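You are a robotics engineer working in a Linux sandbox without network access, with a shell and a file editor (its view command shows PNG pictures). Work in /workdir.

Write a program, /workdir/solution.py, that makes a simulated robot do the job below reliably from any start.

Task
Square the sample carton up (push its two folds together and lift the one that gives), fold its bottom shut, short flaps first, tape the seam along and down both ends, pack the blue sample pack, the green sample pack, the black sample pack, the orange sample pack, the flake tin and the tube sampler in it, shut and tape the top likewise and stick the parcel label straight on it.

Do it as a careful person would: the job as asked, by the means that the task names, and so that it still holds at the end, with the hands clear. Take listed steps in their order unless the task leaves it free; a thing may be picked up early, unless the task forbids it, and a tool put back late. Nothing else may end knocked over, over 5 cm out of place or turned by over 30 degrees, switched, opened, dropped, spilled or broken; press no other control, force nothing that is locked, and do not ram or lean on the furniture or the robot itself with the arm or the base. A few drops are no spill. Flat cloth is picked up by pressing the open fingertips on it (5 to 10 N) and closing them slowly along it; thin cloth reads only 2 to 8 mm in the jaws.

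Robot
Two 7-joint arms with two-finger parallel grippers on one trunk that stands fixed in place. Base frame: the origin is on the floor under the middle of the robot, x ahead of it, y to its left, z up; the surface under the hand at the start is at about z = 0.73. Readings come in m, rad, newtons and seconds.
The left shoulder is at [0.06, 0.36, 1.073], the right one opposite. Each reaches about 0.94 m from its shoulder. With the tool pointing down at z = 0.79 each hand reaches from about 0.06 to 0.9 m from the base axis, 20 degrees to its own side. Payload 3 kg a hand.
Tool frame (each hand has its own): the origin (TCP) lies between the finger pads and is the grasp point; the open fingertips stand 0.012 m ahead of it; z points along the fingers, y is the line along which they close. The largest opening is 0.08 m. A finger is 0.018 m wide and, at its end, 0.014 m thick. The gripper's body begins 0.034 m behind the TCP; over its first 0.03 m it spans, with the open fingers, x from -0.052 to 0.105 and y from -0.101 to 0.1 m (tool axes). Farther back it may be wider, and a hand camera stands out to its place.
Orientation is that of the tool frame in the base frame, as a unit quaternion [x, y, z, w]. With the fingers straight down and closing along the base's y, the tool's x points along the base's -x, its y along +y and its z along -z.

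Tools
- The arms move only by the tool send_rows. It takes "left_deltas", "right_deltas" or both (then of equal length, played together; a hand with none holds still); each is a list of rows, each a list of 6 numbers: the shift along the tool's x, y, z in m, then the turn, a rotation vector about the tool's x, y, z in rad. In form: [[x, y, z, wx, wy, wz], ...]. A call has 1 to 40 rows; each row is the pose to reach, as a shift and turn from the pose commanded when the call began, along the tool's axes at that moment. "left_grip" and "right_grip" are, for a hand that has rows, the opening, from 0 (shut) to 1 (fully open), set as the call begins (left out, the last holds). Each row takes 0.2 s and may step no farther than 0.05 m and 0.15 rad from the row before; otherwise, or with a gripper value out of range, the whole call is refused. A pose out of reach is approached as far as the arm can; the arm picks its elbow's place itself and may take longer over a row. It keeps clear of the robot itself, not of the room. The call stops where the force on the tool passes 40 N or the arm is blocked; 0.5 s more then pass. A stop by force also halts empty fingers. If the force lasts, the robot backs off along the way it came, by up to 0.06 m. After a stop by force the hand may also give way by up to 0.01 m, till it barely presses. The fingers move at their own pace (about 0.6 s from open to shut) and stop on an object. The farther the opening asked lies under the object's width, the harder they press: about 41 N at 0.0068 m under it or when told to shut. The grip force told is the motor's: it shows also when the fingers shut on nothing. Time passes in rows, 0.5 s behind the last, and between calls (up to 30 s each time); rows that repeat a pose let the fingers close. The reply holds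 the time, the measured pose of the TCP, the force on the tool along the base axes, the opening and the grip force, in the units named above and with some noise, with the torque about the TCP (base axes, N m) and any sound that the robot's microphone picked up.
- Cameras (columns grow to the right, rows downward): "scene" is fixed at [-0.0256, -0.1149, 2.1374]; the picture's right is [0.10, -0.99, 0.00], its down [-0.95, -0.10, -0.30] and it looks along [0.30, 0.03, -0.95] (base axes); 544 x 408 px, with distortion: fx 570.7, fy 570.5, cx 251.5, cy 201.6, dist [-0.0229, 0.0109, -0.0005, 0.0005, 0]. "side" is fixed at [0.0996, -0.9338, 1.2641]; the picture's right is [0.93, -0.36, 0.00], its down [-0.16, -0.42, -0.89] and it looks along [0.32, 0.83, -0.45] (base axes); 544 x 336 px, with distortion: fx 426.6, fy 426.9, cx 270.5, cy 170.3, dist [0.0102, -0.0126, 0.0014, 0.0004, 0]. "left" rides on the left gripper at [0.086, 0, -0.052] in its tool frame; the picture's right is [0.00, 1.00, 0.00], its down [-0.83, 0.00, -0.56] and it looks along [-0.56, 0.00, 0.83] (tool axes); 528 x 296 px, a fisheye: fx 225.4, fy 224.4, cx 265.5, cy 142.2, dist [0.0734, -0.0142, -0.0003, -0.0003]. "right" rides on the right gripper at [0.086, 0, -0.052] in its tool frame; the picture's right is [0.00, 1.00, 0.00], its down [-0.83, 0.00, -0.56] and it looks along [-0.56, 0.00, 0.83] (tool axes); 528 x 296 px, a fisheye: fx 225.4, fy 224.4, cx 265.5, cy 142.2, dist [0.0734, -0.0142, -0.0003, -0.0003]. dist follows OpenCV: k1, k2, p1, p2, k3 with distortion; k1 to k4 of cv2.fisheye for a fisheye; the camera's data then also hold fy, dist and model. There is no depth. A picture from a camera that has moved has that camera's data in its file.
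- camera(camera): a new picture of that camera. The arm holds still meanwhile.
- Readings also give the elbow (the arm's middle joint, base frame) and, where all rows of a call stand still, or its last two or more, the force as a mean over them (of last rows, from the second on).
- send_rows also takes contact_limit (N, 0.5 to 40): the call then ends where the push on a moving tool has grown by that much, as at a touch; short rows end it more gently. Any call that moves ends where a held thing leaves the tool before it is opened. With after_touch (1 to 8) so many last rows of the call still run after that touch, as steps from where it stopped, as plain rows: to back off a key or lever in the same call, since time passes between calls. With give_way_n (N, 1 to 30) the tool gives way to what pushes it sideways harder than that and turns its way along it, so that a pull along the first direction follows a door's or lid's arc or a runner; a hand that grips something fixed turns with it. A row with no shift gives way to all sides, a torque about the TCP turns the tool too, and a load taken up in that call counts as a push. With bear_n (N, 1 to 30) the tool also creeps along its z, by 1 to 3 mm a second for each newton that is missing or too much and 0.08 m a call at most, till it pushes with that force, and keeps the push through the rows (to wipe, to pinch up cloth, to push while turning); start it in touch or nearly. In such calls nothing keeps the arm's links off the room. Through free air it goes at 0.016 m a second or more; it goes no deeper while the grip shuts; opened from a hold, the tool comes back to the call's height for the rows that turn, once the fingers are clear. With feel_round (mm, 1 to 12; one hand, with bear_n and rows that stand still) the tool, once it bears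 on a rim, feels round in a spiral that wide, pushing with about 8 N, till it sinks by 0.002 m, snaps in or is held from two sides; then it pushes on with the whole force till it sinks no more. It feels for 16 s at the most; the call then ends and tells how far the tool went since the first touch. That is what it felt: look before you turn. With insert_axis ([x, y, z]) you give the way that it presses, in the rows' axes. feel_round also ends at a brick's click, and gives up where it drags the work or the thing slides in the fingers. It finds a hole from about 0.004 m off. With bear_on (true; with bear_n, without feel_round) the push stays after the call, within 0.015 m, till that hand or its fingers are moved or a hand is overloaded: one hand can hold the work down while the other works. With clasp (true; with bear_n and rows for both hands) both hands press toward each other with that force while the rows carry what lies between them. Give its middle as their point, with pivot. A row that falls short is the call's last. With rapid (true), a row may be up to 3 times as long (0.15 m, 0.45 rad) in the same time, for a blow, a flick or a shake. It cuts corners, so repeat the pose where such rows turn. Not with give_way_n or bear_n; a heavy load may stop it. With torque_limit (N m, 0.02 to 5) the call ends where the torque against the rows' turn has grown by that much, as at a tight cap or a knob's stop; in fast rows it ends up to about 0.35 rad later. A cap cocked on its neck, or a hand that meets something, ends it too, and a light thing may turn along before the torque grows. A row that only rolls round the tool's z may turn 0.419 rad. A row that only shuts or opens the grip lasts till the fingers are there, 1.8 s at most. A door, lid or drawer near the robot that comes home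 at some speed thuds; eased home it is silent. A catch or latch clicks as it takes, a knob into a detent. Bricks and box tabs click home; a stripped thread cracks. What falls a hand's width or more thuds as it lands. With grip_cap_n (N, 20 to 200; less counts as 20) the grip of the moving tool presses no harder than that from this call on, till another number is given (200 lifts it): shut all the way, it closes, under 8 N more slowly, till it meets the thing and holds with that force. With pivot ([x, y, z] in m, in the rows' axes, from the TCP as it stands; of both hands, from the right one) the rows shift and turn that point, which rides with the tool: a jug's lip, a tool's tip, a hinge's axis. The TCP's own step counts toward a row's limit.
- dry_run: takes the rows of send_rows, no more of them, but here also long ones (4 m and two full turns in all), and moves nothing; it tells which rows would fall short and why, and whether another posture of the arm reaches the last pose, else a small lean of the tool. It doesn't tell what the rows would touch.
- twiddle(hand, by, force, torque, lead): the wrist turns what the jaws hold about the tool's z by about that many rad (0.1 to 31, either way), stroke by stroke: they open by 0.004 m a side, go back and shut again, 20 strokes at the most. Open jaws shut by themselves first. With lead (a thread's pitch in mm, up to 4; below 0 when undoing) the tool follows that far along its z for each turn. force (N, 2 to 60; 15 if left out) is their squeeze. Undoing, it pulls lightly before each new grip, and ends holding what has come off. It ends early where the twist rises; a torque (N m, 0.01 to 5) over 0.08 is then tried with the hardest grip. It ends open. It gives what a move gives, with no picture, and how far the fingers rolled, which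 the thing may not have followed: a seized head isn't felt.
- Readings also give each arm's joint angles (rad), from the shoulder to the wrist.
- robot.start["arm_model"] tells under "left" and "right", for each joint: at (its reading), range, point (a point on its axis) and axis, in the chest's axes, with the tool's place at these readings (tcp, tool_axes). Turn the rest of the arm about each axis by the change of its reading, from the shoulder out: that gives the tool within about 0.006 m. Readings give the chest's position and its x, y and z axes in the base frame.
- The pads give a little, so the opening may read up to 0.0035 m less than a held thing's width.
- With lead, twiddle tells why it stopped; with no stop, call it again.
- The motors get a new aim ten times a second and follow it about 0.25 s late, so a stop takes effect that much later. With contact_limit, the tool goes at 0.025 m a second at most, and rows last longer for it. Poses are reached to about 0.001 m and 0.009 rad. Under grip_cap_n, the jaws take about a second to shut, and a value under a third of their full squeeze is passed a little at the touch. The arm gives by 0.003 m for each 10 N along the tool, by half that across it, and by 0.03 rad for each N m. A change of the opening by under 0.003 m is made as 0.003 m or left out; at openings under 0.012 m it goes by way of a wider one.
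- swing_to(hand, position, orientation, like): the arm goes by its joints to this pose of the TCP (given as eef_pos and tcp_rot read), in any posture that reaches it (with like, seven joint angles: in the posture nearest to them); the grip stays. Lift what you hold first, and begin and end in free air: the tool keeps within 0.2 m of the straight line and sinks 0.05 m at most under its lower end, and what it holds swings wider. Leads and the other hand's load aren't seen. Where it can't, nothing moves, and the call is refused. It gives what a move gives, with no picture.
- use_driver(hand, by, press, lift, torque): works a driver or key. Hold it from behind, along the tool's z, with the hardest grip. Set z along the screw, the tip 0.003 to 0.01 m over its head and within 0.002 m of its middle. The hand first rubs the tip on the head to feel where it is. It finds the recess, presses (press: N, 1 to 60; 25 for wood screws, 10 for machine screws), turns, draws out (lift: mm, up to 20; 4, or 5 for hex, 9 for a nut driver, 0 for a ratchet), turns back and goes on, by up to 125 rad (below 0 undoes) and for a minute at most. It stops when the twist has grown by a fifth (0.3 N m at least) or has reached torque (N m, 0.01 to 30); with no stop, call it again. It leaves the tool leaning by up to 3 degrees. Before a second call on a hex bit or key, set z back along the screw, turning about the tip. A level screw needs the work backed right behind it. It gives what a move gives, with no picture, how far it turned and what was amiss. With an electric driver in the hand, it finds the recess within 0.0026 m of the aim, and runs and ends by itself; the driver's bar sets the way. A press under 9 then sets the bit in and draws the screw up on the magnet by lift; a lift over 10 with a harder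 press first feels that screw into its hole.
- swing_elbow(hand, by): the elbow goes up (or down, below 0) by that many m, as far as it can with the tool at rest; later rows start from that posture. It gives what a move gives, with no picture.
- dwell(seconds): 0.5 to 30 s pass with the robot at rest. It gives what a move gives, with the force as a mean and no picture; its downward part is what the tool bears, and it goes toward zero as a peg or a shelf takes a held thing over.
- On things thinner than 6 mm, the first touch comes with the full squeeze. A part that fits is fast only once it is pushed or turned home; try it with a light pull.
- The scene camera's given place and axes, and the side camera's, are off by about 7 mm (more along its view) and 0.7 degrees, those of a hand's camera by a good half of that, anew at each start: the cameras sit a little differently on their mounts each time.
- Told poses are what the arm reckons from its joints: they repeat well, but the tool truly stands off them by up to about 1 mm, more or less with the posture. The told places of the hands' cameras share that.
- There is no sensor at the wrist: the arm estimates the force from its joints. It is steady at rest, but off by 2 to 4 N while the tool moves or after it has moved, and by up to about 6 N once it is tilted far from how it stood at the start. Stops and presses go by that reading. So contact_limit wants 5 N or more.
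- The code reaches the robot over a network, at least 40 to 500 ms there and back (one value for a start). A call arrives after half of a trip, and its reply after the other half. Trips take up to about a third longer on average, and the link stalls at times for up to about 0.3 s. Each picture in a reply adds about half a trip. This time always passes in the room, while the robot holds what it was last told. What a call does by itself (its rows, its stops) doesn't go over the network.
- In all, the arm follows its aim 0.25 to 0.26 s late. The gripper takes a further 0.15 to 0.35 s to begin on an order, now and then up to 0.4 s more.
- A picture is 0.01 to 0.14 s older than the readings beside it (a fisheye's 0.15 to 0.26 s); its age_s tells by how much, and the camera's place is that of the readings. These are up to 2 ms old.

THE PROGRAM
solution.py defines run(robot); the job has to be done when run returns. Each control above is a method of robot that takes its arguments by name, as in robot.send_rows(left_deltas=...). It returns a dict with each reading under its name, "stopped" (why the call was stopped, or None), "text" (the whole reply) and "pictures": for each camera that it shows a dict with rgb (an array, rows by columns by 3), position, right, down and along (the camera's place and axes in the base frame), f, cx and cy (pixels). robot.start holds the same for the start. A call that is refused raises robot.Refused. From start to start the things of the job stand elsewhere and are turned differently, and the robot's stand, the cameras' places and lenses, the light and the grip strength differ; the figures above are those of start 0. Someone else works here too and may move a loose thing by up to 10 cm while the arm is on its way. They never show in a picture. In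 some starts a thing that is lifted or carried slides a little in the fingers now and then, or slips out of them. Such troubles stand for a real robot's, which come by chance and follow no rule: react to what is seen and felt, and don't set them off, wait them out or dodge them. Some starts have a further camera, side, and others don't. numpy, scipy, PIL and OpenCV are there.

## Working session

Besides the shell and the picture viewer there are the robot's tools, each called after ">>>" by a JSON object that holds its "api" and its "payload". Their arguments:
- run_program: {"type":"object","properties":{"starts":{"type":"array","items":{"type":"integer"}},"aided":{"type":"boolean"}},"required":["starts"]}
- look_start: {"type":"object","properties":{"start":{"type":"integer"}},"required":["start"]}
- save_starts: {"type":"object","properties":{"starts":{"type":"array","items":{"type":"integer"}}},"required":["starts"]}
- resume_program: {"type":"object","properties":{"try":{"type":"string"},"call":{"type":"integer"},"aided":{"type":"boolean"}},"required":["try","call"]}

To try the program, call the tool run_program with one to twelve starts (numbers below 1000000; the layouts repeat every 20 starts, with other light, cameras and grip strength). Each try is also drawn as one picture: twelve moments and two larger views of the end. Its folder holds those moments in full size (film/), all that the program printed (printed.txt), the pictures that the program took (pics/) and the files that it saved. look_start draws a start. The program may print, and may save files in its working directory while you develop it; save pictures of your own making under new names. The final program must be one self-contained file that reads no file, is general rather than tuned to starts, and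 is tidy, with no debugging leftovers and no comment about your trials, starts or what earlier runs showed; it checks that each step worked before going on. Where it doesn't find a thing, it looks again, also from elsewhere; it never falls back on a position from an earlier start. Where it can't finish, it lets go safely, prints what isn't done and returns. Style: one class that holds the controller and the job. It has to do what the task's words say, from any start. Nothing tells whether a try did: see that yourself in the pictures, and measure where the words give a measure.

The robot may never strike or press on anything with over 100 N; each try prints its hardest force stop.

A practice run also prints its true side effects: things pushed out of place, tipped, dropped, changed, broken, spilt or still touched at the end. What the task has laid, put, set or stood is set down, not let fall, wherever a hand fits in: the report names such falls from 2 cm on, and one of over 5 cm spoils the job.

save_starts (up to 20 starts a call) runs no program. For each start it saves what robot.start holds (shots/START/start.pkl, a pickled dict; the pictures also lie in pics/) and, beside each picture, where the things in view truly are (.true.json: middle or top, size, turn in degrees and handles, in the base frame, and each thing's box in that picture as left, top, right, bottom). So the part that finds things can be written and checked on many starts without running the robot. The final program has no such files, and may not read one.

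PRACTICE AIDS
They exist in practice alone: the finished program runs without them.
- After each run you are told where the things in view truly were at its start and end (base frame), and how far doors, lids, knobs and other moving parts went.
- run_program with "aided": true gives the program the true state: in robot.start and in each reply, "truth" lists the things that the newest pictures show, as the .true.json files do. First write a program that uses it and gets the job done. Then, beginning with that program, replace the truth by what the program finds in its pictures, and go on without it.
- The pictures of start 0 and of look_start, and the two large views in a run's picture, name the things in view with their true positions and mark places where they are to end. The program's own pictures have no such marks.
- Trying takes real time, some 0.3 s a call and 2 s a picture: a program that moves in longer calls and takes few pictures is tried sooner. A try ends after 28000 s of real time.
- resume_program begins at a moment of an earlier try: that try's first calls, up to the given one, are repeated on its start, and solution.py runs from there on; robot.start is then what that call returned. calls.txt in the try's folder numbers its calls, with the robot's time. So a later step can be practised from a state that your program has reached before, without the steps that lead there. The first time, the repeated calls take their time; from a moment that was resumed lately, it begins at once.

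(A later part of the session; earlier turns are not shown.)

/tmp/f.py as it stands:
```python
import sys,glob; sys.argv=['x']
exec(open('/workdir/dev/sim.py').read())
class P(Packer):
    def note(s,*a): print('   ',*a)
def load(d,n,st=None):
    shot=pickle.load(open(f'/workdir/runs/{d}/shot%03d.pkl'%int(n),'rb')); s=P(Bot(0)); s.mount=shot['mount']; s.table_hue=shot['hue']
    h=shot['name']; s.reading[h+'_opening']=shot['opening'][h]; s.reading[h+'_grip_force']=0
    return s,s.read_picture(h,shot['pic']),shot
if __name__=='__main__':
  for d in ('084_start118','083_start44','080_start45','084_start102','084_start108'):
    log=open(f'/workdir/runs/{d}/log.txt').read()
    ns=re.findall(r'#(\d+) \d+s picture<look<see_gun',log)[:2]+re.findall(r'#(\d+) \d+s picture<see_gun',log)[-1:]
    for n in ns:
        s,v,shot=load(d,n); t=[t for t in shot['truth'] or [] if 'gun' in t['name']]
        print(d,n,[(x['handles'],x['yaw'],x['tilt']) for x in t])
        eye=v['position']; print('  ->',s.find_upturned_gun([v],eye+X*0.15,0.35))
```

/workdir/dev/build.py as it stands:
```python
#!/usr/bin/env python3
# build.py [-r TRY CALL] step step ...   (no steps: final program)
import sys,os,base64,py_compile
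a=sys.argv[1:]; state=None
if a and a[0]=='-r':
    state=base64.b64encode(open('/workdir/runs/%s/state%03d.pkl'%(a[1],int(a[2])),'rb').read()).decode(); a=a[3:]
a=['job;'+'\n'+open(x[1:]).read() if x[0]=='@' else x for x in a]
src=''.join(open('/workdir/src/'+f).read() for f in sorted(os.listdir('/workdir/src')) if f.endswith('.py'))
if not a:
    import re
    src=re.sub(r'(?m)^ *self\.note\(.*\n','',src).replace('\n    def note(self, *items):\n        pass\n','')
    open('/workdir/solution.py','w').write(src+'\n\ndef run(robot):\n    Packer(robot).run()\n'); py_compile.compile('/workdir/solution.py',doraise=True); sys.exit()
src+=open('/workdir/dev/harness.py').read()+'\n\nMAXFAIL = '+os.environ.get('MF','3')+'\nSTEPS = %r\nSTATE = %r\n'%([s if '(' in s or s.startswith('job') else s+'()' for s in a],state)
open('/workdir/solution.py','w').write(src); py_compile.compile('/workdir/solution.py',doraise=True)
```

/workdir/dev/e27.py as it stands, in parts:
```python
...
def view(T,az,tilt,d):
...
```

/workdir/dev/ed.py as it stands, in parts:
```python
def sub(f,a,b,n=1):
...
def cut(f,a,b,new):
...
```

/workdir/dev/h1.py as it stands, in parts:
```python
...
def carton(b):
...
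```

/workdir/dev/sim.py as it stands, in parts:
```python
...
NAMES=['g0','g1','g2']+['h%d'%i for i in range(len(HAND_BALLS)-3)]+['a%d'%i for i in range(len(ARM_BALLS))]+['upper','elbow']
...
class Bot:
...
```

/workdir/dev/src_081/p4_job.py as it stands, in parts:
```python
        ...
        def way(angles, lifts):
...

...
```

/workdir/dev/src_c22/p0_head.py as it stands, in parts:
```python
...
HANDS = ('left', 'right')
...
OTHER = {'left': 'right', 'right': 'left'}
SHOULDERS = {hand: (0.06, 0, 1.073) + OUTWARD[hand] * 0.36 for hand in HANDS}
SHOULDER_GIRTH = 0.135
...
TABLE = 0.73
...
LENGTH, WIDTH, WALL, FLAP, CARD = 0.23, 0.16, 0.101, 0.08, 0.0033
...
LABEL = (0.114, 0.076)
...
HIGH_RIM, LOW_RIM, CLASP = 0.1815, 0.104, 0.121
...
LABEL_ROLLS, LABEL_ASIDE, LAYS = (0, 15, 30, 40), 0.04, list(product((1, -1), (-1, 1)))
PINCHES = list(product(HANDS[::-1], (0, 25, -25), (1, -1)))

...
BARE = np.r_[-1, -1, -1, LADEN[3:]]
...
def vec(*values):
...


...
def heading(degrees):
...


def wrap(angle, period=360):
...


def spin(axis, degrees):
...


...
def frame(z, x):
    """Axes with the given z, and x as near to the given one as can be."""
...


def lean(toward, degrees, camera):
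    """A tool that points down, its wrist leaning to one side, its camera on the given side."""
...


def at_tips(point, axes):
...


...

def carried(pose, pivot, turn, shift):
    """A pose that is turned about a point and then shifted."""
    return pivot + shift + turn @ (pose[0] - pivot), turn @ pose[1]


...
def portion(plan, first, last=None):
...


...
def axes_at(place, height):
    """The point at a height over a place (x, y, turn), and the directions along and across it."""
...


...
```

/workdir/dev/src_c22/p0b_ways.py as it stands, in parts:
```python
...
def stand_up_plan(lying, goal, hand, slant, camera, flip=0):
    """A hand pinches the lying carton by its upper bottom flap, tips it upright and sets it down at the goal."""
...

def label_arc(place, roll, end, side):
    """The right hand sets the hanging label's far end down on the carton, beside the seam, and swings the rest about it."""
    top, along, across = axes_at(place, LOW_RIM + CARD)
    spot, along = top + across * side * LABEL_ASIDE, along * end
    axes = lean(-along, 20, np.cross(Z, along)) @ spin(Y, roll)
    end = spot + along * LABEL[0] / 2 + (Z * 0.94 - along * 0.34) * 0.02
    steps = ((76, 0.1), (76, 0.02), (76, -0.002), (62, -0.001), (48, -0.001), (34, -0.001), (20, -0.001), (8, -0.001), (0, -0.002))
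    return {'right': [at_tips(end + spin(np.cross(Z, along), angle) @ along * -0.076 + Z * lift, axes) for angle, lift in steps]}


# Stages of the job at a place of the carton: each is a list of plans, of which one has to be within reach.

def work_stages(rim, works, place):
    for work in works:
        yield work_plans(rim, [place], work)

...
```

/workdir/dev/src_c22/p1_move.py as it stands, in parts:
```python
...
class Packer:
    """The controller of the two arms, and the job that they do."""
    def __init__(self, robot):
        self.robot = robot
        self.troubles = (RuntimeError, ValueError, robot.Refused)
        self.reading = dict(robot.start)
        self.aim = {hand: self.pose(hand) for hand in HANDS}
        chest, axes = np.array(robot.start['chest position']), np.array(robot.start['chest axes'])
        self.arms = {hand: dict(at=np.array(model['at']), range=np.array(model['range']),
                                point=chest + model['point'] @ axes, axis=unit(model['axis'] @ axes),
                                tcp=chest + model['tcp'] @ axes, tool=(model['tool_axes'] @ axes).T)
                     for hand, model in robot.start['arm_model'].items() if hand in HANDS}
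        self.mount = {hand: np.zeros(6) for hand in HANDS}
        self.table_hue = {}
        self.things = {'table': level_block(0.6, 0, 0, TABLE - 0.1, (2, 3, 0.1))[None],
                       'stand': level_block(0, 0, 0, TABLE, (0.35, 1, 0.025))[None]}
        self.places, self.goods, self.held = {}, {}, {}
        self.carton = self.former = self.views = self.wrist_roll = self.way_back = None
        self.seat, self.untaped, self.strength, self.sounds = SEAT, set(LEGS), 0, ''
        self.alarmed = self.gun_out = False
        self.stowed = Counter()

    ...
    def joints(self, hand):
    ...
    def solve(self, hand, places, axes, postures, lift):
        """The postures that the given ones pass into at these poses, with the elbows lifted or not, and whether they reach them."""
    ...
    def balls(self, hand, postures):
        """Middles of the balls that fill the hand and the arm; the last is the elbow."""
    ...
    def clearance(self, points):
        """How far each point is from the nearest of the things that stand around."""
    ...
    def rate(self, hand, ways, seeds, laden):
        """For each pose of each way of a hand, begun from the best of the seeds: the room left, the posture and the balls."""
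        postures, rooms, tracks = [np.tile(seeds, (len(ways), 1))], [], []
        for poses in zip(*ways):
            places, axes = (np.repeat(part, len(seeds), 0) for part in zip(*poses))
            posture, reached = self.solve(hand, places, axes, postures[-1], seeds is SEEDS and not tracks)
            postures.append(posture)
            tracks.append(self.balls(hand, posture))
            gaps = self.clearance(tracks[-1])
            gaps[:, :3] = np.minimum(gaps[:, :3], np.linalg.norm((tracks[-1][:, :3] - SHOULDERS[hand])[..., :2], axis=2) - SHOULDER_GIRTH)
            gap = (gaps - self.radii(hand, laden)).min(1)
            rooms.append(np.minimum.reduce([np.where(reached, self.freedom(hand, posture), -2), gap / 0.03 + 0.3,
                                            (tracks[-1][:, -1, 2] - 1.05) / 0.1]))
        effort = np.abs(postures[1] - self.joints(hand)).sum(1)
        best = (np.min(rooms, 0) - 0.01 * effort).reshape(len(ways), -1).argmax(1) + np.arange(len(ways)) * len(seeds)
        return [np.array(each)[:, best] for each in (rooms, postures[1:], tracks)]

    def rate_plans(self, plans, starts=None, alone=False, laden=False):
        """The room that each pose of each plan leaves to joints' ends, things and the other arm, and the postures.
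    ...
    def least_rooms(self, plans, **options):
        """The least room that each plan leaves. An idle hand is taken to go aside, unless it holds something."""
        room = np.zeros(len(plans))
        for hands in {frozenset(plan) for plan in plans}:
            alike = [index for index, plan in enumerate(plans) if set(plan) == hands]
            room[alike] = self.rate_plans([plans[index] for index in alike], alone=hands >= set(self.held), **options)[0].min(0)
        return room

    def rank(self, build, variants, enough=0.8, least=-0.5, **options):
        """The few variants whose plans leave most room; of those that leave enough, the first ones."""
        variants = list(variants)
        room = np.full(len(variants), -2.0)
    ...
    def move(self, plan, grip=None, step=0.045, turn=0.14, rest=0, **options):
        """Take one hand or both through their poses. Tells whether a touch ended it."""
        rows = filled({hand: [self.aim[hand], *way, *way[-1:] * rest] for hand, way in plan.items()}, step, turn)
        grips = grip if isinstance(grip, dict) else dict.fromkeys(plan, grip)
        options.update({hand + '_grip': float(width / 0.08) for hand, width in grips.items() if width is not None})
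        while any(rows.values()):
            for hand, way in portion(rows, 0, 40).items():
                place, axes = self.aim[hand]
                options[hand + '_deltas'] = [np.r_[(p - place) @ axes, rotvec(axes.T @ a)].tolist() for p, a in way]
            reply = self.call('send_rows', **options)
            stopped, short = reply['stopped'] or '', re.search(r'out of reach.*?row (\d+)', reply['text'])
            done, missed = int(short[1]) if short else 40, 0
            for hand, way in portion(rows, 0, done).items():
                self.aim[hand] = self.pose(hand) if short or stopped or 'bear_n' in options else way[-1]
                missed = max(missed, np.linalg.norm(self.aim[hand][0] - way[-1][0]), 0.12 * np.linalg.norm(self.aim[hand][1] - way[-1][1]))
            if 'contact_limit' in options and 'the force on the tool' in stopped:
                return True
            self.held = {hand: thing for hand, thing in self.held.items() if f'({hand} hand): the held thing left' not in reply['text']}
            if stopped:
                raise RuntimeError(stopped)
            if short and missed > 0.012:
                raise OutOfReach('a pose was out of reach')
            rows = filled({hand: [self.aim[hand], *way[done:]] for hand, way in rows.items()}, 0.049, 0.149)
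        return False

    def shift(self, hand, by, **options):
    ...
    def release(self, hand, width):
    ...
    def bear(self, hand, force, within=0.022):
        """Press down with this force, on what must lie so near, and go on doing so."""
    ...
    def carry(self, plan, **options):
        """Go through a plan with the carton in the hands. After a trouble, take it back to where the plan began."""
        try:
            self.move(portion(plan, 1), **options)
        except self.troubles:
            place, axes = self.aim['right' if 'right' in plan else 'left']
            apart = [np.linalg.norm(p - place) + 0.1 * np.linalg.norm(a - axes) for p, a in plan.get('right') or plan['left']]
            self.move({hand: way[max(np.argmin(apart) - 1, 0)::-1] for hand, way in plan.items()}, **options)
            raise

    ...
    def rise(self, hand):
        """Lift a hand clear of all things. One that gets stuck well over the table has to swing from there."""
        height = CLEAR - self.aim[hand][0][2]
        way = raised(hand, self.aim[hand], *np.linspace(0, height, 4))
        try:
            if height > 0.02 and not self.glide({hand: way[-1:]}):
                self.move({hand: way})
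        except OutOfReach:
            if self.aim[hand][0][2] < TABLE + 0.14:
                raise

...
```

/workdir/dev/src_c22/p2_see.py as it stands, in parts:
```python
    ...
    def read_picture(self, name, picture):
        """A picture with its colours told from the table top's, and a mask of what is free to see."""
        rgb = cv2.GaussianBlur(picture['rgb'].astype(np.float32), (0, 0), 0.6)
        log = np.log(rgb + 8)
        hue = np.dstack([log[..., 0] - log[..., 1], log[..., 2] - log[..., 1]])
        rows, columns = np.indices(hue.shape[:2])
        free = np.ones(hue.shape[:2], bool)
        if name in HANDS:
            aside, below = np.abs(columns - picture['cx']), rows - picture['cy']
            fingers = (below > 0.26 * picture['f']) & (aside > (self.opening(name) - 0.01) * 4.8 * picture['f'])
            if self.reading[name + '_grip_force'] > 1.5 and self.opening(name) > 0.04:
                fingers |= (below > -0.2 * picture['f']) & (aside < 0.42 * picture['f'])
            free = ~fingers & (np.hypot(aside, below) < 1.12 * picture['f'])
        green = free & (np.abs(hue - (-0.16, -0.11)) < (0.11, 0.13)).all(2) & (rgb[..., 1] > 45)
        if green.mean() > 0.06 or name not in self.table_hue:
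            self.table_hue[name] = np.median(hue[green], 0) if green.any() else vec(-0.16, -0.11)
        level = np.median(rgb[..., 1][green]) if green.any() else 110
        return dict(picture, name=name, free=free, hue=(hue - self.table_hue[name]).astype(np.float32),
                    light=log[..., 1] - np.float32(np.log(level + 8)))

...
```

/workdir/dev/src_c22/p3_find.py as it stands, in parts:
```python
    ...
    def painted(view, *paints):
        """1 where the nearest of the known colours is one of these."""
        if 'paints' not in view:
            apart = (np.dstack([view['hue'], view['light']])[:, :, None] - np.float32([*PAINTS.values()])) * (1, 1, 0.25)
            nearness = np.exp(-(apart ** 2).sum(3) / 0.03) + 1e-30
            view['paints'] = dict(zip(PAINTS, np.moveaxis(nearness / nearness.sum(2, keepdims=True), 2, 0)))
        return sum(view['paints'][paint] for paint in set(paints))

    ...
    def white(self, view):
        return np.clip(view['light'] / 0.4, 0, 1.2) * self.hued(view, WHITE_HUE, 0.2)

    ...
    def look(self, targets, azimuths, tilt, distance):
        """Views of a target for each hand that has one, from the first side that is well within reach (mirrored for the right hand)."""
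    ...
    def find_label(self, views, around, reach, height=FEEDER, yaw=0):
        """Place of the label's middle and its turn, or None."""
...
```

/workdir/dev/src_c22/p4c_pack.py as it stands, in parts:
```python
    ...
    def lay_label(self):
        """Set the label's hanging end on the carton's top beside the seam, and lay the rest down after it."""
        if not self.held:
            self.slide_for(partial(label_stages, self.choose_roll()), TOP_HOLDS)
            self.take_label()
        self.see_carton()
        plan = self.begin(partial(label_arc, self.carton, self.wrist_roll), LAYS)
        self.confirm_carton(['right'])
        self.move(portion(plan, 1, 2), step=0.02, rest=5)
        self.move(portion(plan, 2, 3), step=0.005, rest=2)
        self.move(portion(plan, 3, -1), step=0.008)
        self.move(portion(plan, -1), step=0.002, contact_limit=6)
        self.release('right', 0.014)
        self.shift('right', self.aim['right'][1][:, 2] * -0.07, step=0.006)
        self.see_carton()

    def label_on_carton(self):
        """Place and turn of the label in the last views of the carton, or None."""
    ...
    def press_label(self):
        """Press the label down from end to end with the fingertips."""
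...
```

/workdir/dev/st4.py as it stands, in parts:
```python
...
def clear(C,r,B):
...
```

```bash
cd /workdir; ls runs/086_start127/*.pkl | grep state; cat > /tmp/b.py <<'E'
import sys; sys.argv=['x']
exec(open('/workdir/dev/sim.py').read())
import glob
s=Packer(Bot(7))
st=pickle.load(open('/workdir/runs/086_start127/state057.pkl','rb')); s.__dict__.update(st)
print(s.carton)
for h in HANDS: print(h, s.arms[h]['point'][:3])
s.reading['left_joint angles']=s.solve('left',vec(0.42,0.5,1.1)[None],frame(-Z,-X)[None],vec(0,-0.5,0.2,2.5,0.1,1.1,0)[None],True)[0][0]
plan=stand_up_plan(s.carton,vec(0.443,0.0178,20),'right',0,1,180)
room,post=s.rate_plans([plan],alone=True)
print(room.T)
for q,pose in zip(post['right'][:,0],plan['right']):
    b=s.balls('right',q[None])[0]
    print(pose[0],q)
    d=np.linalg.norm(b-SHOULDERS['left'],axis=1)-BARE; i=d.argmin()
    bl=s.balls('left',s.joints('left')[None])[0]
    g=np.linalg.norm(bl[:,None]-b[None],axis=2)-BARE-BARE[:,None]; a,c=np.unravel_index(g.argmin(),g.shape)
    dd=np.linalg.norm((b-SHOULDERS['left'])[:,:2],axis=1)-BARE
    print('   shoulder',d.min(),NAMES[i],b[i],'cyl',dd.min(),'arms',g.min(),NAMES[a],NAMES[c],bl[a])
E
python3 /tmp/b.py; sed -n 57,62p runs/086_start127/calls.txt | cut -c1-200
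```

```text
runs/086_start127/state009.pkl
runs/086_start127/state057.pkl
runs/086_start127/state136.pkl
[  0.452   0.018 238.472  92.732]
left [[ 0.06   0.36   1.073]
 [ 0.06   0.36   1.073]
 [-0.052  0.349  1.368]]
right [[ 0.06  -0.36   1.073]
 [ 0.06  -0.36   1.073]
 [ 0.192 -0.288  1.351]]
[[1. 1. 1. 1. 1. 1. 1. 1. 1.]]
[0.326 0.104 0.995] [ 1.207  0.52   0.279  1.946 -1.309  1.941  0.958]
   shoulder 0.11184603101970991 h16 [0.121 0.23  0.995] cyl 0.09196279243065275 arms 0.14859750371967045 upper a0 [-0.03   0.331  1.237]
[0.326 0.104 0.895] [ 1.221  0.739  0.257  1.867 -1.311  1.912  1.098]
   shoulder 0.15634160915624482 a0 [0.128 0.178 0.973] cyl 0.09196279242422412 arms 0.18212397898849997 upper a4 [-0.03   0.331  1.237]
[0.356 0.086 0.895] [ 1.176  0.708  0.234  1.922 -1.347  1.863  1.103]
   shoulder 0.1818861395675555 a0 [0.159 0.16  0.973] cyl 0.12228138082519777 arms 0.2027751072656735 upper a4 [-0.03   0.331  1.237]
[0.356 0.086 0.922] [ 1.171  0.645  0.241  1.95  -1.345  1.869  1.069]
   shoulder 0.1740410089806809 a0 [0.157 0.158 0.999] cyl 0.12228138082519793 arms 0.2018858561560694 upper a4 [-0.03   0.331  1.237]
[0.404 0.056 1.029] [ 0.882  0.163  0.313  2.13  -1.105  1.381  0.718]
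   shoulder 0.21562105413808996 h16 [0.227 0.165 1.149] cyl 0.20448935914809663 arms 0.1848799310031256 a2 h16 [0.305 0.369 1.335]
[0.463 0.016 1.063] [ 0.673  0.032  0.228  2.09  -0.601  1.109  0.313]
   shoulder 0.376475383593234 a1 [0.286 0.023 1.22 ] cyl 0.35079418871184226 arms 0.18969869198904554 a2 h16 [0.305 0.369 1.335]
[ 0.503 -0.041  1.027] [ 0.526  0.041  0.099  2.136 -0.005  0.965 -0.058]
   shoulder 0.4809550458867103 a1 [ 0.388 -0.032  1.234] cyl 0.4503600150471709 arms 0.3165320547905169 a2 a1 [0.305 0.369 1.335]
[ 0.474 -0.058  1.008] [ 0.534 -0.026  0.096  2.274  0.003  0.894  0.279]
   shoulder 0.4708042201866635 a1 [ 0.359 -0.049  1.214] cyl 0.4491883986185053 arms 0.33280045244228607 a2 a1 [0.305 0.369 1.335]
[ 0.474 -0.058  0.979] [ 0.534  0.018  0.096  2.303 -0.002  0.821  0.283]
   shoulder 0.46420959270577905 a1 [ 0.359 -0.049  1.186] cyl 0.4494417486150219 arms 0.3419439731214533 a2 a1 [0.305 0.369 1.335]
57 110.9 s camera
58 120.3 s send_rows
59 123.3 s send_rows
60 126.5 s send_rows
61 127.8 s send_rows
62 128.6 s send_rows
```

```bash
cd /workdir; python3 -c "
from PIL import Image
import glob
print(sorted(glob.glob('runs/086_start127/film/*')))
"
```

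```text
['runs/086_start127/film/00_0s.png', 'runs/086_start127/film/01_21s.png', 'runs/086_start127/film/02_35s.png', 'runs/086_start127/film/03_56s.png', 'runs/086_start127/film/04_75s.png', 'runs/086_start127/film/05_102s.png', 'runs/086_start127/film/06_120s.png', 'runs/086_start127/film/07_147s.png', 'runs/086_start127/film/08_176s.png', 'runs/086_start127/film/09_213s.png', 'runs/086_start127/film/10_243s.png', 'runs/086_start127/film/11_279s.png']
```

```bash
cd /workdir; cat > /tmp/e.py <<'E'
exec(open('/workdir/dev/ed.py').read())
# overexposure
sub('p2_see',"""        return dict(picture, name=name, free=free, hue=(hue - self.table_hue[name]).astype(np.float32),
                    light=log[..., 1] - np.float32(np.log(level + 8)))""",
"""        return dict(picture, name=name, free=free, hue=(hue - self.table_hue[name]).astype(np.float32),
                    light=log[..., 1] - np.float32(np.log(level + 8)), brightest=np.log(263 / (level + 8)))""")
sub('p3_find',"np.clip(view['light'] / 0.4, 0, 1.2)","np.clip(view['light'] / min(0.4, 0.85 * view['brightest']), 0, 1.2)")
# other shoulder, barred poses
sub('p1_move',"""            gaps = self.clearance(tracks[-1])
""","""            gaps = np.minimum(self.clearance(tracks[-1]), np.linalg.norm(tracks[-1] - SHOULDERS[OTHER[hand]], axis=2) - SHOULDER_GIRTH)
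""")
sub('p1_move',"self.stowed = Counter()","self.stowed, self.barred = Counter(), []")
sub('p1_move','''        """The least room that each plan leaves. An idle hand is taken to go aside, unless it holds something."""
''','''        """The least room that each plan leaves: none with a pose that was not reached before.

        An idle hand is taken to go aside, unless it holds something.
        """
''')
sub('p1_move',"""**options)[0].min(0)
        return room
""","""**options)[0].min(0)
        for (hand, barred), (index, plan) in product(self.barred, enumerate(plans)):
            if any(apart(pose, barred) < 0.025 for pose in plan.get(hand, ())):
                room[index] = min(room[index], -0.3)
        return room
""")
sub('p1_move',"""            if short and missed > 0.012:
""","""            if short and missed > 0.012:
                self.barred += [(hand, way[-1]) for hand, way in plan.items() if f'{hand} hand out of reach' in reply['text']]
""")
sub('p1_move',"""            place, axes = self.aim['right' if 'right' in plan else 'left']
            apart = [np.linalg.norm(p - place) + 0.1 * np.linalg.norm(a - axes) for p, a in plan.get('right') or plan['left']]
            self.move({hand: way[max(np.argmin(apart) - 1, 0)::-1] for hand, way in plan.items()}, **options)
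""","""            reached = np.argmin([apart(pose, self.aim[max(plan)]) for pose in plan[max(plan)]])
            self.move({hand: way[max(reached - 1, 0)::-1] for hand, way in plan.items()}, **options)
""")
sub('p0_head',"""def carried(pose, pivot""","""def apart(one, other):
    \"\"\"How far two poses differ, in place and in turn.\"\"\"
    return np.linalg.norm(one[0] - other[0]) + 0.1 * np.linalg.norm(one[1] - other[1])


def carried(pose, pivot""")
sub('p3_find',"""            apart = (np.dstack""","""            unlike = (np.dstack""")
sub('p3_find',"np.exp(-(apart ** 2)","np.exp(-(unlike ** 2)")
sub('p1_move',"TABLE + 0.14:","TABLE + 0.115:")
E
cat dev/ed.py; python3 /tmp/e.py; grep -n "apart" src/*
```

```text
def sub(f,a,b,n=1):
    f='/workdir/src/'+f+('' if f.endswith('.py') else '.py'); s=open(f).read(); assert s.count(a)>=1,(f,a); open(f,'w').write(s.replace(a,b) if n==0 else s.replace(a,b,n))
def cut(f,a,b,new):
    f='/workdir/src/'+f+('' if f.endswith('.py') else '.py'); s=open(f).read(); i=s.index(a); j=s.index(b,i+1) if b else len(s); open(f,'w').write(s[:i]+new+s[j:])
src/p0_head.py:142:def apart(one, other):
src/p0b_ways.py:35:    apart = spin(along, 15 * round(along[0]) * OUTWARD[pusher][1])
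src/p0b_ways.py:36:    top = at_tips(root + along * (aheads[-1] - 0.125) + Z * (WIDTH + 2 * CARD + 0.003), apart @ lean(-along, 15, -along))
src/p0b_ways.py:46:def astride(rim, out, points, apart=0):
src/p0b_ways.py:47:    """Both hands at facing sides. Where one is behind the other, they lean apart by up to so many degrees."""
src/p0b_ways.py:48:    return {hand: beside(rim, out * side, points, -apart * out[0]) for hand, side in zip(HANDS, (1, -1))}
src/p1_move.py:150:            if any(apart(pose, barred) < 0.025 for pose in plan.get(hand, ())):
src/p1_move.py:219:            reached = np.argmin([apart(pose, self.aim[max(plan)]) for pose in plan[max(plan)]])
```

```bash
cd /workdir; cat > /tmp/e.py <<'E'
exec(open('/workdir/dev/ed.py').read())
sub('p0_head',"def apart(one, other)","def mismatch(one, other)")
sub('p1_move',"if any(apart(pose","if any(mismatch(pose")
sub('p1_move',"""            reached = np.argmin([apart(pose, self.aim[max(plan)]) for pose in plan[max(plan)]])
""","""            lead = list(plan)[-1]
            reached = np.argmin([mismatch(pose, self.aim[lead]) for pose in plan[lead]])
""")
cut('p0b_ways','def label_arc','# Stages of the job','''def label_arc(place, roll, end, side):
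    """The right hand sets the hanging label's far end down on the carton, beside the seam, and swings the rest about it.

    In the last poses it opens and leans over: the finger on the glue stays, and the other comes down on the label.
    """
    top, along, across = axes_at(place, LOW_RIM + CARD)
    spot, along = top + across * side * LABEL_ASIDE, along * end
    axis, end = np.cross(Z, along), spot + along * LABEL[0] / 2 + (Z * 0.94 - along * 0.34) * 0.02
    steps = ((76, 0.1), (76, 0.02), (76, -0.002), (62, -0.001), (48, -0.001), (34, -0.001), (20, -0.001), (8, -0.001), (0, -0.002))
    tips = [(end + spin(axis, angle) @ along * -0.076 + Z * lift, 20) for angle, lift in steps]
    tips += [(tips[-1][0] + spin(axis, -tilt) @ along * width / 2, tilt) for width, tilt in LABEL_RELEASE]
    return {'right': [at_tips(point, lean(-along, tilt, axis) @ spin(Y, roll)) for point, tilt in tips]}


''')
sub('p0_head',"""PINCHES =""","""LABEL_RELEASE = np.linspace((0.014, 20), (0.056, -12), 6)
PINCHES =""")
sub('p4c_pack',"""        self.move(portion(plan, 3, -1), step=0.008)
        self.move(portion(plan, -1), step=0.002, contact_limit=6)
        self.release('right', 0.014)
        self.shift('right', self.aim['right'][1][:, 2] * -0.07, step=0.006)
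""","""        self.move(portion(plan, 3, 8), step=0.008)
        self.move(portion(plan, 8, 9), step=0.002, contact_limit=6)
        self.held.clear()
        for pose, (width, _) in zip(plan['right'][9:], LABEL_RELEASE):
            self.move({'right': [pose]}, width, 0.01)
        self.bear('right', 8)
        self.shift('right', Z * 0.07, step=0.006)
""")
E
python3 /tmp/e.py
cat > /tmp/lab.py <<'E'
G=job.lay_label.__func__.__globals__
G['LOW_RIM']=0.0045
x,y,yaw,_=job.carton
mid=vec(x,y,0)+heading(yaw)*0.0
job.carton=vec(mid[0],mid[1],wrap(yaw+90,180),90,90,90,90,90,0.0045)
def see():
    job.views=job.look({'left':vec(x,y,TABLE)},(120,90,150),0,0.38)
job.see_carton=see
job.confirm_carton=lambda h: None
job.slide_for=lambda *a,**k: None
G['job']=job; G['x']=x; G['y']=y
job.lay_label()
job.note('RESULT', job.label_on_carton(), job.carton[:3])
job.press_label()
job.note('RESULT', job.label_on_carton(), job.carton[:3])
del job.see_carton, job.confirm_carton, job.slide_for
E
python3 - <<'E'
s=open('/tmp/lab.py').read()
s=s.replace("def see():\n    job.views=job.look({'left':vec(x,y,TABLE)},(120,90,150),0,0.38)","def see(job=job,x=x,y=y):\n    job.views=job.look({'left':vec(x,y,TABLE)},(120,90,150),0,0.38)").replace("G['job']=job; G['x']=x; G['y']=y\n","")
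open('/tmp/lab.py','w').write(s)
E
python3 dev/build.py 0 @/tmp/lab.py
cat > /tmp/l.py <<'E'
exec(open('/tmp/f.py').read().split("if __name__")[0])
log=open('/workdir/runs/086_start136/log.txt').read()
print(log[:2500])
for d in ('086_start136',):
  vs=[]
  for n in (3,6):
    s,v,shot=load(d,n); vs.append(v); print(v['name'],v['brightest'])
  t=[t for t in shot['truth'] if 'label' in t['name']]; print(t)
  print(s.find_label(vs,vec(*t[0]['centre'])+0.03,0.2))
E
python3 /tmp/l.py | cut -c1-250
```

```text
==== 0 finding the things
#1 3s glide<approach<survey  l p[0.4705 0.2201 1.2298] F[ 0.7  0.7 -0.2] o0.0800 r p[ 0.4703 -0.2195  1.2301] F[ 0.5  0.  -2. ] o0.0800 
      T c=[0.538,0.045,0.732],-84.0,0 in=[0.493,0.04,0.813]
#2 3s picture<survey left 
#3 3s picture<survey right 
rank (180,) [1. 1. 1. 1.]
#4 6s glide<approach<begin  l p[0.4657 0.24   0.9274] F[0.6 0.2 0.4] o0.0800 r p[ 0.4646 -0.2997  0.926 ] F[ 0.8 -0.5 -0.5] o0.0800 
      T bB=0 lB=0 lw=2 rB=0 rw=2
#5 6s picture<look<survey left 
#6 6s picture<look<survey right 
rank (98,) [1. 1.]
#7 10s glide<approach<begin  l p[0.527  0.1177 1.0257] F[ 0.7  0.7 -0.5] o0.0800 r p[ 0.5274 -0.1775  1.0263] F[ 0.4 -1.4 -1.9] o0.0800 
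#8 10s picture<look<survey left 
      T lT=0
#9 10s picture<look<survey right 
flat [  0.5374   0.0435 276.0282   2.0005] 0.786 {'left': array([-0.0009, -0.0025,  0.0022, -0.0018, -0.0186, -0.0023]), 'right': array([-0.0014, -0.0077,  0.0023,  0.002 ,  0.0109,  0.0043])}
gun [ 0.6222 -0.2817  4.5432] 0.835 0.737
label [ 0.5373 -0.4562 -5.1937] 0.297 0.791
#10 14s glide<approach<survey  l p[0.3801 0.2203 1.2289] F[ 0.4 -1.6  0. ] o0.0800 r p[ 0.3788 -0.2209  1.2294] F[ 0.8  0.3 -0.8] o0.0800 
#11 14s picture<survey left 
#12 14s picture<survey right 
rank (180,) [1. 1. 1. 1.]
#13 18s glide<approach<begin  l p[0.4566 0.2324 0.9267] F[ 0.5 -1.6 -0.3] o0.0800 r p[ 0.4575 -0.3075  0.9268] F[ 0.1 -1.6 -0.7] o0.0800 
#14 18s picture<look<survey left 
#15 18s picture<look<survey right 
rank (98,) [1. 1.]
#16 21s glide<approach<begin  l p[0.5179 0.1105 1.0258] F[ 1.4  0.1 -1.1] o0.0800 r p[ 0.519  -0.1847  1.026 ] F[ 0.7 -2.  -1.1] o0.0800 
#17 21s picture<look<survey left 
#18 21s picture<look<survey right 
flat [  0.537    0.0436 276.0595   2.0005] 0.816 {'left': array([-0.0004, -0.0028,  0.0022, -0.0012, -0.0199, -0.0037]), 'right': array([-0.0012, -0.0082,  0.0018, -0.0003,  0.0103,  0.0032])}
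gun [ 0.6221 -0.2819  4.6513] 0.838 0.812
label [ 0.5359 -0.4566 -5.1788] 0.319 0.779
#19 26s glide<approach<survey  l p[0.5805 0.221  1.2295] F[ 0.2 -0.6 -1.4] o0.0800 r p[ 0.5804 -0.2206  1.2297] F[ 0.2 -0.3 -0.9] o0.0800 
#20 26s picture<survey left 
#21 26s picture<survey right 
rank (180,) [1. 1. 1. 1.]
#22 29s glide<approach<begin  l p[0.4611 0.2325 0.9271] F[ 1.5 -0.4  1. ] o0.0800 r p[ 0.461  -0.3069  0.9266] F[ 0.8 -0.5 -0.8] o0.0800 
#23 29s picture<look<survey left 
#24 29s picture<look<survey right 
rank (98,) [1. 1.]
#25 33s glide<approach<begin  l p[0.5224 0.1103 1.0256] F[0.9 0.
right 0.1657226
right 0.24915758
[{'name': 'parcel label', 'centre': [0.544, -0.461, 0.805], 'size': [0.076, 0.114, 0.0], 'yaw': -95.0, 'tilt': 0, 'foot_top_z': [0.804, 0.806]}, {'name': 'label feeder', 'centre': [0.57, -0.463, 0.767], 'size': [0.12, 0.118, 0.075], 'yaw': -95.0, 'ti
    label [ 0.548 -0.464 -6.147] 0.6801053958978408 0.6464646464646465
[ 0.548 -0.464 -6.147]
```

```bash
cd /workdir; sed -i 's/0\.0045/0.0090/g; s/heading(yaw)\*0\.0$/heading(yaw)*0.16; x,y=mid[:2]/' /tmp/lab.py; cat /tmp/lab.py; python3 dev/build.py 0 @/tmp/lab.py
```

```text
G=job.lay_label.__func__.__globals__
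G['LOW_RIM']=0.0090
x,y,yaw,_=job.carton
mid=vec(x,y,0)+heading(yaw)*0.16; x,y=mid[:2]
job.carton=vec(mid[0],mid[1],wrap(yaw+90,180),90,90,90,90,90,0.0090)
def see(job=job,x=x,y=y):
    job.views=job.look({'left':vec(x,y,TABLE)},(120,90,150),0,0.38)
job.see_carton=see
job.confirm_carton=lambda h: None
job.slide_for=lambda *a,**k: None
job.lay_label()
job.note('RESULT', job.label_on_carton(), job.carton[:3])
job.press_label()
job.note('RESULT', job.label_on_carton(), job.carton[:3])
del job.see_carton, job.confirm_carton, job.slide_for
```

>>> {"api": "run_program", "payload": {"starts": [132,137,136,121], "aided": true}}

```text
start 132: the program ran to its end; ended at 138 s after 59 calls; force stops 0; side effects: none; picture: runs/087_start132/film.png
truly, at the start (base frame, m): sample carton middle [0.507, 0.053, 0.732], turned -103.0 degrees; sample pack middle [0.343, 0.264, 0.752], turned -1.0 degrees; sample carton inside top [0.464, 0.063, 0.813], turned -103.0 degrees; sample pack middle [0.431, 0.262, 0.752], turned -1.0 degrees; sample pack middle [0.519, 0.26, 0.752], turned -1.0 degrees; sample pack middle [0.607, 0.258, 0.752], turned -1.0 degrees; flake tin middle [0.398, 0.384, 0.753], turned -91.0 degrees; tube sampler middle [0.548, 0.381, 0.757], turned -91.0 degrees; parcel label middle [0.509, -0.457, 0.805], turned -94.0 degrees; sample carton back wall middle [0.472, -0.103, 0.741], turned to 178.0 degrees (shut 90.0, open 0.0); sample carton back top flap middle [0.561, -0.123, 0.741], turned to 0.0 degrees (shut 90.0, open 0.0); sample carton back bottom flap middle [0.383, -0.083, 0.741], turned to 0.0 degrees (shut 90.0, open 0.0); sample board middle [0.476, 0.313, 0.735], turned -91.0 degrees; sample carton front top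 flap middle [0.596, 0.032, 0.732], turned to 0.0 degrees (shut 90.0, open 0.0); sample carton left wall middle [0.515, 0.087, 0.738], turned to 2.0 degrees (shut 90.0, open 0.0); sample carton left top flap middle [0.6, 0.068, 0.738], turned to 0.0 degrees (shut 90.0, open 0.0)
truly, at the end (base frame, m): sample pack middle [0.343, 0.264, 0.752], turned -1.0 degrees; sample carton inside top [0.464, 0.065, 0.813], turned -105.0 degrees; sample pack middle [0.431, 0.262, 0.752], turned -1.0 degrees; sample pack middle [0.519, 0.26, 0.752], turned -1.0 degrees; sample pack middle [0.607, 0.258, 0.752], turned -1.0 degrees; flake tin middle [0.398, 0.384, 0.753], turned -91.0 degrees; tube sampler middle [0.548, 0.381, 0.757], turned -91.0 degrees; parcel label middle [0.458, -0.135, 0.743], turned 75.0 degrees; sample carton back bottom flap middle [0.378, -0.078, 0.741], turned to 0.0 degrees (shut 90.0, open 0.0); sample carton front bottom flap middle [0.419, 0.077, 0.732], turned to 0.0 degrees (shut 90.0, open 0.0); sample carton left bottom flap middle [0.431, 0.11, 0.738], turned to 0.0 degrees (shut 90.0, open 0.0); sample carton back wall middle [0.467, -0.101, 0.741], turned to 178.0 degrees (shut 90.0, open 0.0); sample carton right bottom flap middle [0.373, -0.113, 0.735], turned to 0.0 degrees (shut 90.0, open 0.0); sample carton left wall middle [0.516, 0.088, 0.738], turned to 2.0 degrees (shut 90.0, open 0.0); sample carton right wall middle [0.458, -0.135, 0.735], turned to 2.0 degrees (shut 90.0, open 0.0); sample carton back top flap middle [0.555, -0.124, 0.741], turned to 0.0 degrees (shut 90.0, open 0.0)
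truly, parts that move: sample carton back wall turns from 90 (shut) to 0 (open) degrees: 178 at the start, 178 to 178 on the way, 178 at the end; sample carton back top flap turns from 90 (shut) to 0 (open) degrees: 0 at the start, 0 to 0 on the way, 0 at the end; sample carton back bottom flap turns from 90 (shut) to 0 (open) degrees: 0 at the start, 0 to 0 on the way, 0 at the end; sample carton front top flap turns from 90 (shut) to 0 (open) degrees: 0 at the start, 0 to 0 on the way, 0 at the end; sample carton left wall turns from 90 (shut) to 0 (open) degrees: 2 at the start, 2 to 2 on the way, 2 at the end; sample carton left top flap turns from 90 (shut) to 0 (open) degrees: 0 at the start, 0 to 0 on the way, 0 at the end; sample carton left bottom flap turns from 90 (shut) to 0 (open) degrees: 0 at the start, 0 to 0 on the way, 0 at the end; sample carton front bottom flap turns from 90 (shut) to 0 (open) degrees: 0 at the start, 0 to 0 on the way, 0 at the end
done: call 59 t=137

start 137: the program ran to its end; ended at 132 s after 58 calls; force stops 0; side effects: none; picture: runs/087_start137/film.png
truly, at the start (base frame, m): sample carton middle [0.611, 0.047, 0.732], turned -71.0 degrees; sample pack middle [0.509, 0.255, 0.752], turned 2.0 degrees; sample carton inside top [0.569, 0.032, 0.813], turned -71.0 degrees; sample pack middle [0.597, 0.258, 0.752], turned 2.0 degrees; sample pack middle [0.685, 0.262, 0.752], turned 2.0 degrees; sample pack middle [0.772, 0.265, 0.752], turned 2.0 degrees; flake tin middle [0.556, 0.379, 0.753], turned -88.0 degrees; tube sampler middle [0.705, 0.385, 0.757], turned -88.0 degrees; parcel label middle [0.68, -0.464, 0.805], turned -91.0 degrees; sample carton back bottom flap middle [0.577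, -0.134, 0.741], turned to 0.0 degrees (shut 90.0, open 0.0); sample carton right bottom flap middle [0.592, -0.166, 0.735], turned to -0.0 degrees (shut 90.0, open 0.0); sample carton back wall middle [0.663, -0.105, 0.741], turned to 178.0 degrees (shut 90.0, open 0.0); sample carton right wall middle [0.674, -0.138, 0.735], turned to 2.0 degrees (shut 90.0, open 0.0); sample carton front bottom flap middle [0.525, 0.017, 0.732], turned to 0.0 degrees (shut 90.0, open 0.0); sample carton left bottom flap middle [0.517, 0.051, 0.738], turned to 0.0 degrees (shut 90.0, open 0.0); sample board middle [0.638, 0.312, 0.735], turned -88.0 degrees
truly, at the end (base frame, m): sample pack middle [0.509, 0.255, 0.752], turned 2.0 degrees; sample carton inside top [0.565, 0.028, 0.813], turned -67.0 degrees; sample pack middle [0.597, 0.258, 0.752], turned 2.0 degrees; sample pack middle [0.685, 0.262, 0.752], turned 2.0 degrees; sample pack middle [0.772, 0.265, 0.752], turned 2.0 degrees; flake tin middle [0.556, 0.379, 0.753], turned -88.0 degrees; tube sampler middle [0.705, 0.385, 0.757], turned -88.0 degrees; parcel label middle [0.688, -0.141, 0.743], turned -67.0 degrees; sample carton left wall middle [0.592, 0.078, 0.738], turned to 2.0 degrees (shut 90.0, open 0.0); sample carton left bottom flap middle [0.512, 0.043, 0.738], turned to 0.0 degrees (shut 90.0, open 0.0); sample carton front bottom flap middle [0.522, 0.009, 0.732], turned to 0.0 degrees (shut 90.0, open 0.0); sample carton back wall middle [0.669, -0.101, 0.741], turned to 178.0 degrees (shut 90.0, open 0.0); sample carton left top flap middle [0.672, 0.112, 0.738], turned to 0.0 degrees (shut 90.0, open 0.0); sample carton front top flap middle [0.69, 0.082, 0.732], turned to 0.0 degrees (shut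 90.0, open 0.0); sample carton back bottom flap middle [0.586, -0.138, 0.741], turned to 0.0 degrees (shut 90.0, open 0.0); sample carton back top flap middle [0.753, -0.065, 0.741], turned to 0.0 degrees (shut 90.0, open 0.0)
truly, parts that move: sample carton back bottom flap turns from 90 (shut) to 0 (open) degrees: 0 at the start, 0 to 0 on the way, 0 at the end; sample carton right bottom flap turns from 90 (shut) to 0 (open) degrees: -0 at the start, -0 to -0 on the way, 0 at the end; sample carton back wall turns from 90 (shut) to 0 (open) degrees: 178 at the start, 178 to 178 on the way, 178 at the end; sample carton right wall turns from 90 (shut) to 0 (open) degrees: 2 at the start, 2 to 2 on the way, 2 at the end; sample carton front bottom flap turns from 90 (shut) to 0 (open) degrees: 0 at the start, 0 to 0 on the way, 0 at the end; sample carton left bottom flap turns from 90 (shut) to 0 (open) degrees: 0 at the start, 0 to 0 on the way, 0 at the end; sample carton left wall turns from 90 (shut) to 0 (open) degrees: 2 at the start, 2 to 2 on the way, 2 at the end; sample carton left top flap turns from 90 (shut) to 0 (open) degrees: 0 at the start, 0 to 0 on the way, 0 at the end
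done: call 58 t=131

start 136: the program ran to its end; ended at 123 s after 60 calls; force stops 0; side effects: none; picture: runs/087_start136/film.png
truly, at the start (base frame, m): sample carton middle [0.538, 0.045, 0.732], turned -84.0 degrees; sample pack middle [0.401, 0.263, 0.752], turned -3.0 degrees; sample carton inside top [0.493, 0.04, 0.813], turned -84.0 degrees; sample pack middle [0.489, 0.258, 0.752], turned -3.0 degrees; sample pack middle [0.576, 0.253, 0.752], turned -3.0 degrees; sample pack middle [0.664, 0.248, 0.752], turned -3.0 degrees; flake tin middle [0.459, 0.382, 0.753], turned -93.0 degrees; tube sampler middle [0.609, 0.374, 0.757], turned -93.0 degrees; parcel label middle [0.544, -0.461, 0.805], turned -95.0 degrees; sample board middle [0.535, 0.308, 0.735], turned -93.0 degrees; sample carton back wall middle [0.556, -0.114, 0.741], turned to 178.0 degrees (shut 90.0, open 0.0); sample carton right wall middle [0.56, -0.149, 0.735], turned to 2.0 degrees (shut 90.0, open 0.0); sample carton back top flap middle [0.647, -0.104, 0.741], turned to 0.0 degrees (shut 90.0, open 0.0); sample carton back bottom flap middle [0.465, -0.125, 0.741], turned to 0.0 degrees (shut 90.0, open 0.0); sample carton left bottom flap middle [0.447, 0.07, 0.738], turned to 0.0 degrees (shut 90.0, open 0.0); sample carton left wall middle [0.534, 0.079, 0.738], turned to 2.0 degrees (shut 90.0, open 0.0)
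truly, at the end (base frame, m): sample pack middle [0.401, 0.263, 0.752], turned -3.0 degrees; sample carton inside top [0.489, 0.044, 0.813], turned -86.0 degrees; sample pack middle [0.489, 0.258, 0.752], turned -3.0 degrees; sample pack middle [0.576, 0.253, 0.752], turned -3.0 degrees; sample pack middle [0.664, 0.248, 0.752], turned -3.0 degrees; flake tin middle [0.459, 0.382, 0.753], turned -93.0 degrees; tube sampler middle [0.609, 0.374, 0.757], turned -93.0 degrees; parcel label middle [0.545, -0.152, 0.743], turned 93.0 degrees; sample carton front bottom flap middle [0.443, 0.041, 0.732], turned to 0.0 degrees (shut 90.0, open 0.0); sample carton left bottom flap middle [0.444, 0.076, 0.738], turned to 0.0 degrees (shut 90.0, open 0.0); sample carton left wall middle [0.532, 0.082, 0.738], turned to 2.0 degrees (shut 90.0, open 0.0); sample carton back bottom flap middle [0.453, -0.119, 0.741], turned to 0.1 degrees (shut 90.0, open 0.0); sample carton back wall middle [0.545, -0.113, 0.741], turned to 178.0 degrees (shut 90.0, open 0.0); sample carton right bottom flap middle [0.46, -0.154, 0.735], turned to 0.0 degrees (shut 90.0, open 0.0); sample carton front top flap middle [0.625, 0.053, 0.732], turned to 0.0 degrees (shut 90.0, open 0.0); sample carton right wall middle [0.547, -0.148, 0.735], turned to 2.0 degrees (shut 90.0, open 0.0)
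truly, parts that move: sample carton back wall turns from 90 (shut) to 0 (open) degrees: 178 at the start, 178 to 178 on the way, 178 at the end; sample carton right wall turns from 90 (shut) to 0 (open) degrees: 2 at the start, 2 to 2 on the way, 2 at the end; sample carton back top flap turns from 90 (shut) to 0 (open) degrees: 0 at the start, 0 to 0 on the way, 0 at the end; sample carton back bottom flap turns from 90 (shut) to 0 (open) degrees: 0 at the start, 0 to 0.1 on the way, 0.1 at the end; sample carton left bottom flap turns from 90 (shut) to 0 (open) degrees: 0 at the start, 0 to 0 on the way, 0 at the end; sample carton left wall turns from 90 (shut) to 0 (open) degrees: 2 at the start, 2 to 2 on the way, 2 at the end; sample carton right bottom flap turns from 90 (shut) to 0 (open) degrees: -0 at the start, -0 to -0 on the way, 0 at the end; sample carton front bottom flap turns from 90 (shut) to 0 (open) degrees: 0 at the start, 0 to 0 on the way, 0 at the end
done: call 60 t=123

start 121: the program crashed; ended at 25 s after 16 calls; force stops 1, the hardest at 49 N; side effects: none; picture: runs/087_start121/film.png
truly, at the start (base frame, m): sample carton middle [0.449, 0.003, 0.732], turned -93.0 degrees; sample pack middle [0.306, 0.204, 0.752], turned 0.0 degrees; sample carton inside top [0.405, 0.005, 0.813], turned -93.0 degrees; sample pack middle [0.394, 0.203, 0.752], turned 0.0 degrees; sample pack middle [0.482, 0.203, 0.752], turned 0.0 degrees; sample pack middle [0.57, 0.203, 0.752], turned 0.0 degrees; flake tin middle [0.358, 0.326, 0.753], turned -90.0 degrees; tube sampler middle [0.508, 0.325, 0.757], turned -90.0 degrees; parcel label middle [0.391, -0.509, 0.805], turned -98.0 degrees; sample board middle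 [0.438, 0.255, 0.735], turned -90.0 degrees; sample carton back top flap middle [0.533, -0.161, 0.741], turned to 0.0 degrees (shut 90.0, open 0.0); carton leaflet middle [0.722, 0.063, 0.863], turned -91.0 degrees; sample carton front top flap middle [0.54, -0.002, 0.732], turned to 0.0 degrees (shut 90.0, open 0.0); sample carton back wall middle [0.441, -0.157, 0.741], turned to 178.0 degrees (shut 90.0, open 0.0); sample carton left top flap middle [0.538, 0.033, 0.738], turned to 0.0 degrees (shut 90.0, open 0.0); sample carton right wall middle [0.44, -0.192, 0.735], turned to 2.0 degrees (shut 90.0, open 0.0)
truly, at the end (base frame, m): sample pack middle [0.306, 0.204, 0.752], turned 0.0 degrees; sample carton inside top [0.405, 0.005, 0.813], turned -93.0 degrees; sample pack middle [0.394, 0.203, 0.752], turned 0.0 degrees; sample pack middle [0.482, 0.203, 0.752], turned 0.0 degrees; sample pack middle [0.57, 0.203, 0.752], turned 0.0 degrees; flake tin middle [0.358, 0.326, 0.753], turned -90.0 degrees; tube sampler middle [0.508, 0.325, 0.757], turned -90.0 degrees; parcel label middle [0.391, -0.509, 0.806], turned -98.0 degrees; label feeder middle [0.416, -0.512, 0.767], turned -98.0 degrees; red tape gun middle [0.447, -0.342, 0.759], turned 4.0 degrees; sample carton right bottom flap middle [0.352, -0.188, 0.735], turned to -0.0 degrees (shut 90.0, open 0.0); sample carton right wall middle [0.44, -0.192, 0.735], turned to 2.0 degrees (shut 90.0, open 0.0); sample carton back bottom flap middle [0.35, -0.152, 0.741], turned to 0.0 degrees (shut 90.0, open 0.0); sample carton back wall middle [0.441, -0.157, 0.741], turned to 178.0 degrees (shut 90.0, open 0.0); filter flannel middle [0.725, -0.453, 0.75], its own corners [[0.713, -0.458, 0.731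], [0.648, -0.54, 0.74], [0.678, -0.541, 0.771], [0.848, -0.391, 0.731]], 26% lying open; muslin middle [0.613, 0.49, 0.752], its own corners [[0.62, 0.526, 0.731], [0.713, 0.522, 0.75], [0.549, 0.49, 0.772], [0.479, 0.506, 0.735]], 20% lying open
truly, parts that move: sample carton back top flap turns from 90 (shut) to 0 (open) degrees: 0 at the start, 0 to 0 on the way, 0 at the end; sample carton front top flap turns from 90 (shut) to 0 (open) degrees: 0 at the start, 0 to 0 on the way, 0 at the end; sample carton back wall turns from 90 (shut) to 0 (open) degrees: 178 at the start, 178 to 178 on the way, 178 at the end; sample carton left top flap turns from 90 (shut) to 0 (open) degrees: 0 at the start, 0 to 0 on the way, 0 at the end; sample carton right wall turns from 90 (shut) to 0 (open) degrees: 2 at the start, 2 to 2 on the way, 2 at the end; sample carton left wall turns from 90 (shut) to 0 (open) degrees: 2 at the start, 2 to 2 on the way, 2 at the end; sample carton left bottom flap turns from 90 (shut) to 0 (open) degrees: 0 at the start, 0 to 0 on the way, 0 at the end; sample carton right bottom flap turns from 90 (shut) to 0 (open) degrees: -0 at the start, -0 to -0 on the way, -0 at the end
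CRASH RuntimeError('stopped in row 5 (right hand): the force on the tool passed its limit at 49 N (the readings are from after the stop); the commanded pose is now the measured one') [('<module>', 12), ('lay_label', 1942), ('take_label', 1928), ('move', 2079), ('move', 794)]
Traceback (most recent call last):
  File "solution.py", line 2160, in run
    save()
    ~~~~^^
  File "solution.py", line 2144, in save
    pickle.dump(state, open('state%03d.pkl' % job.count, 'wb'))
    ~~~~~~~~~~~^^^^^^^^^^^^^^^^^^^^^^^^^^^^^^^^^^^^^^^^^^^^^^^^
_pickle.PicklingError: Can't pickle <function see at 0x7f7971b03c40>: import of module '<run_path>' failed
```

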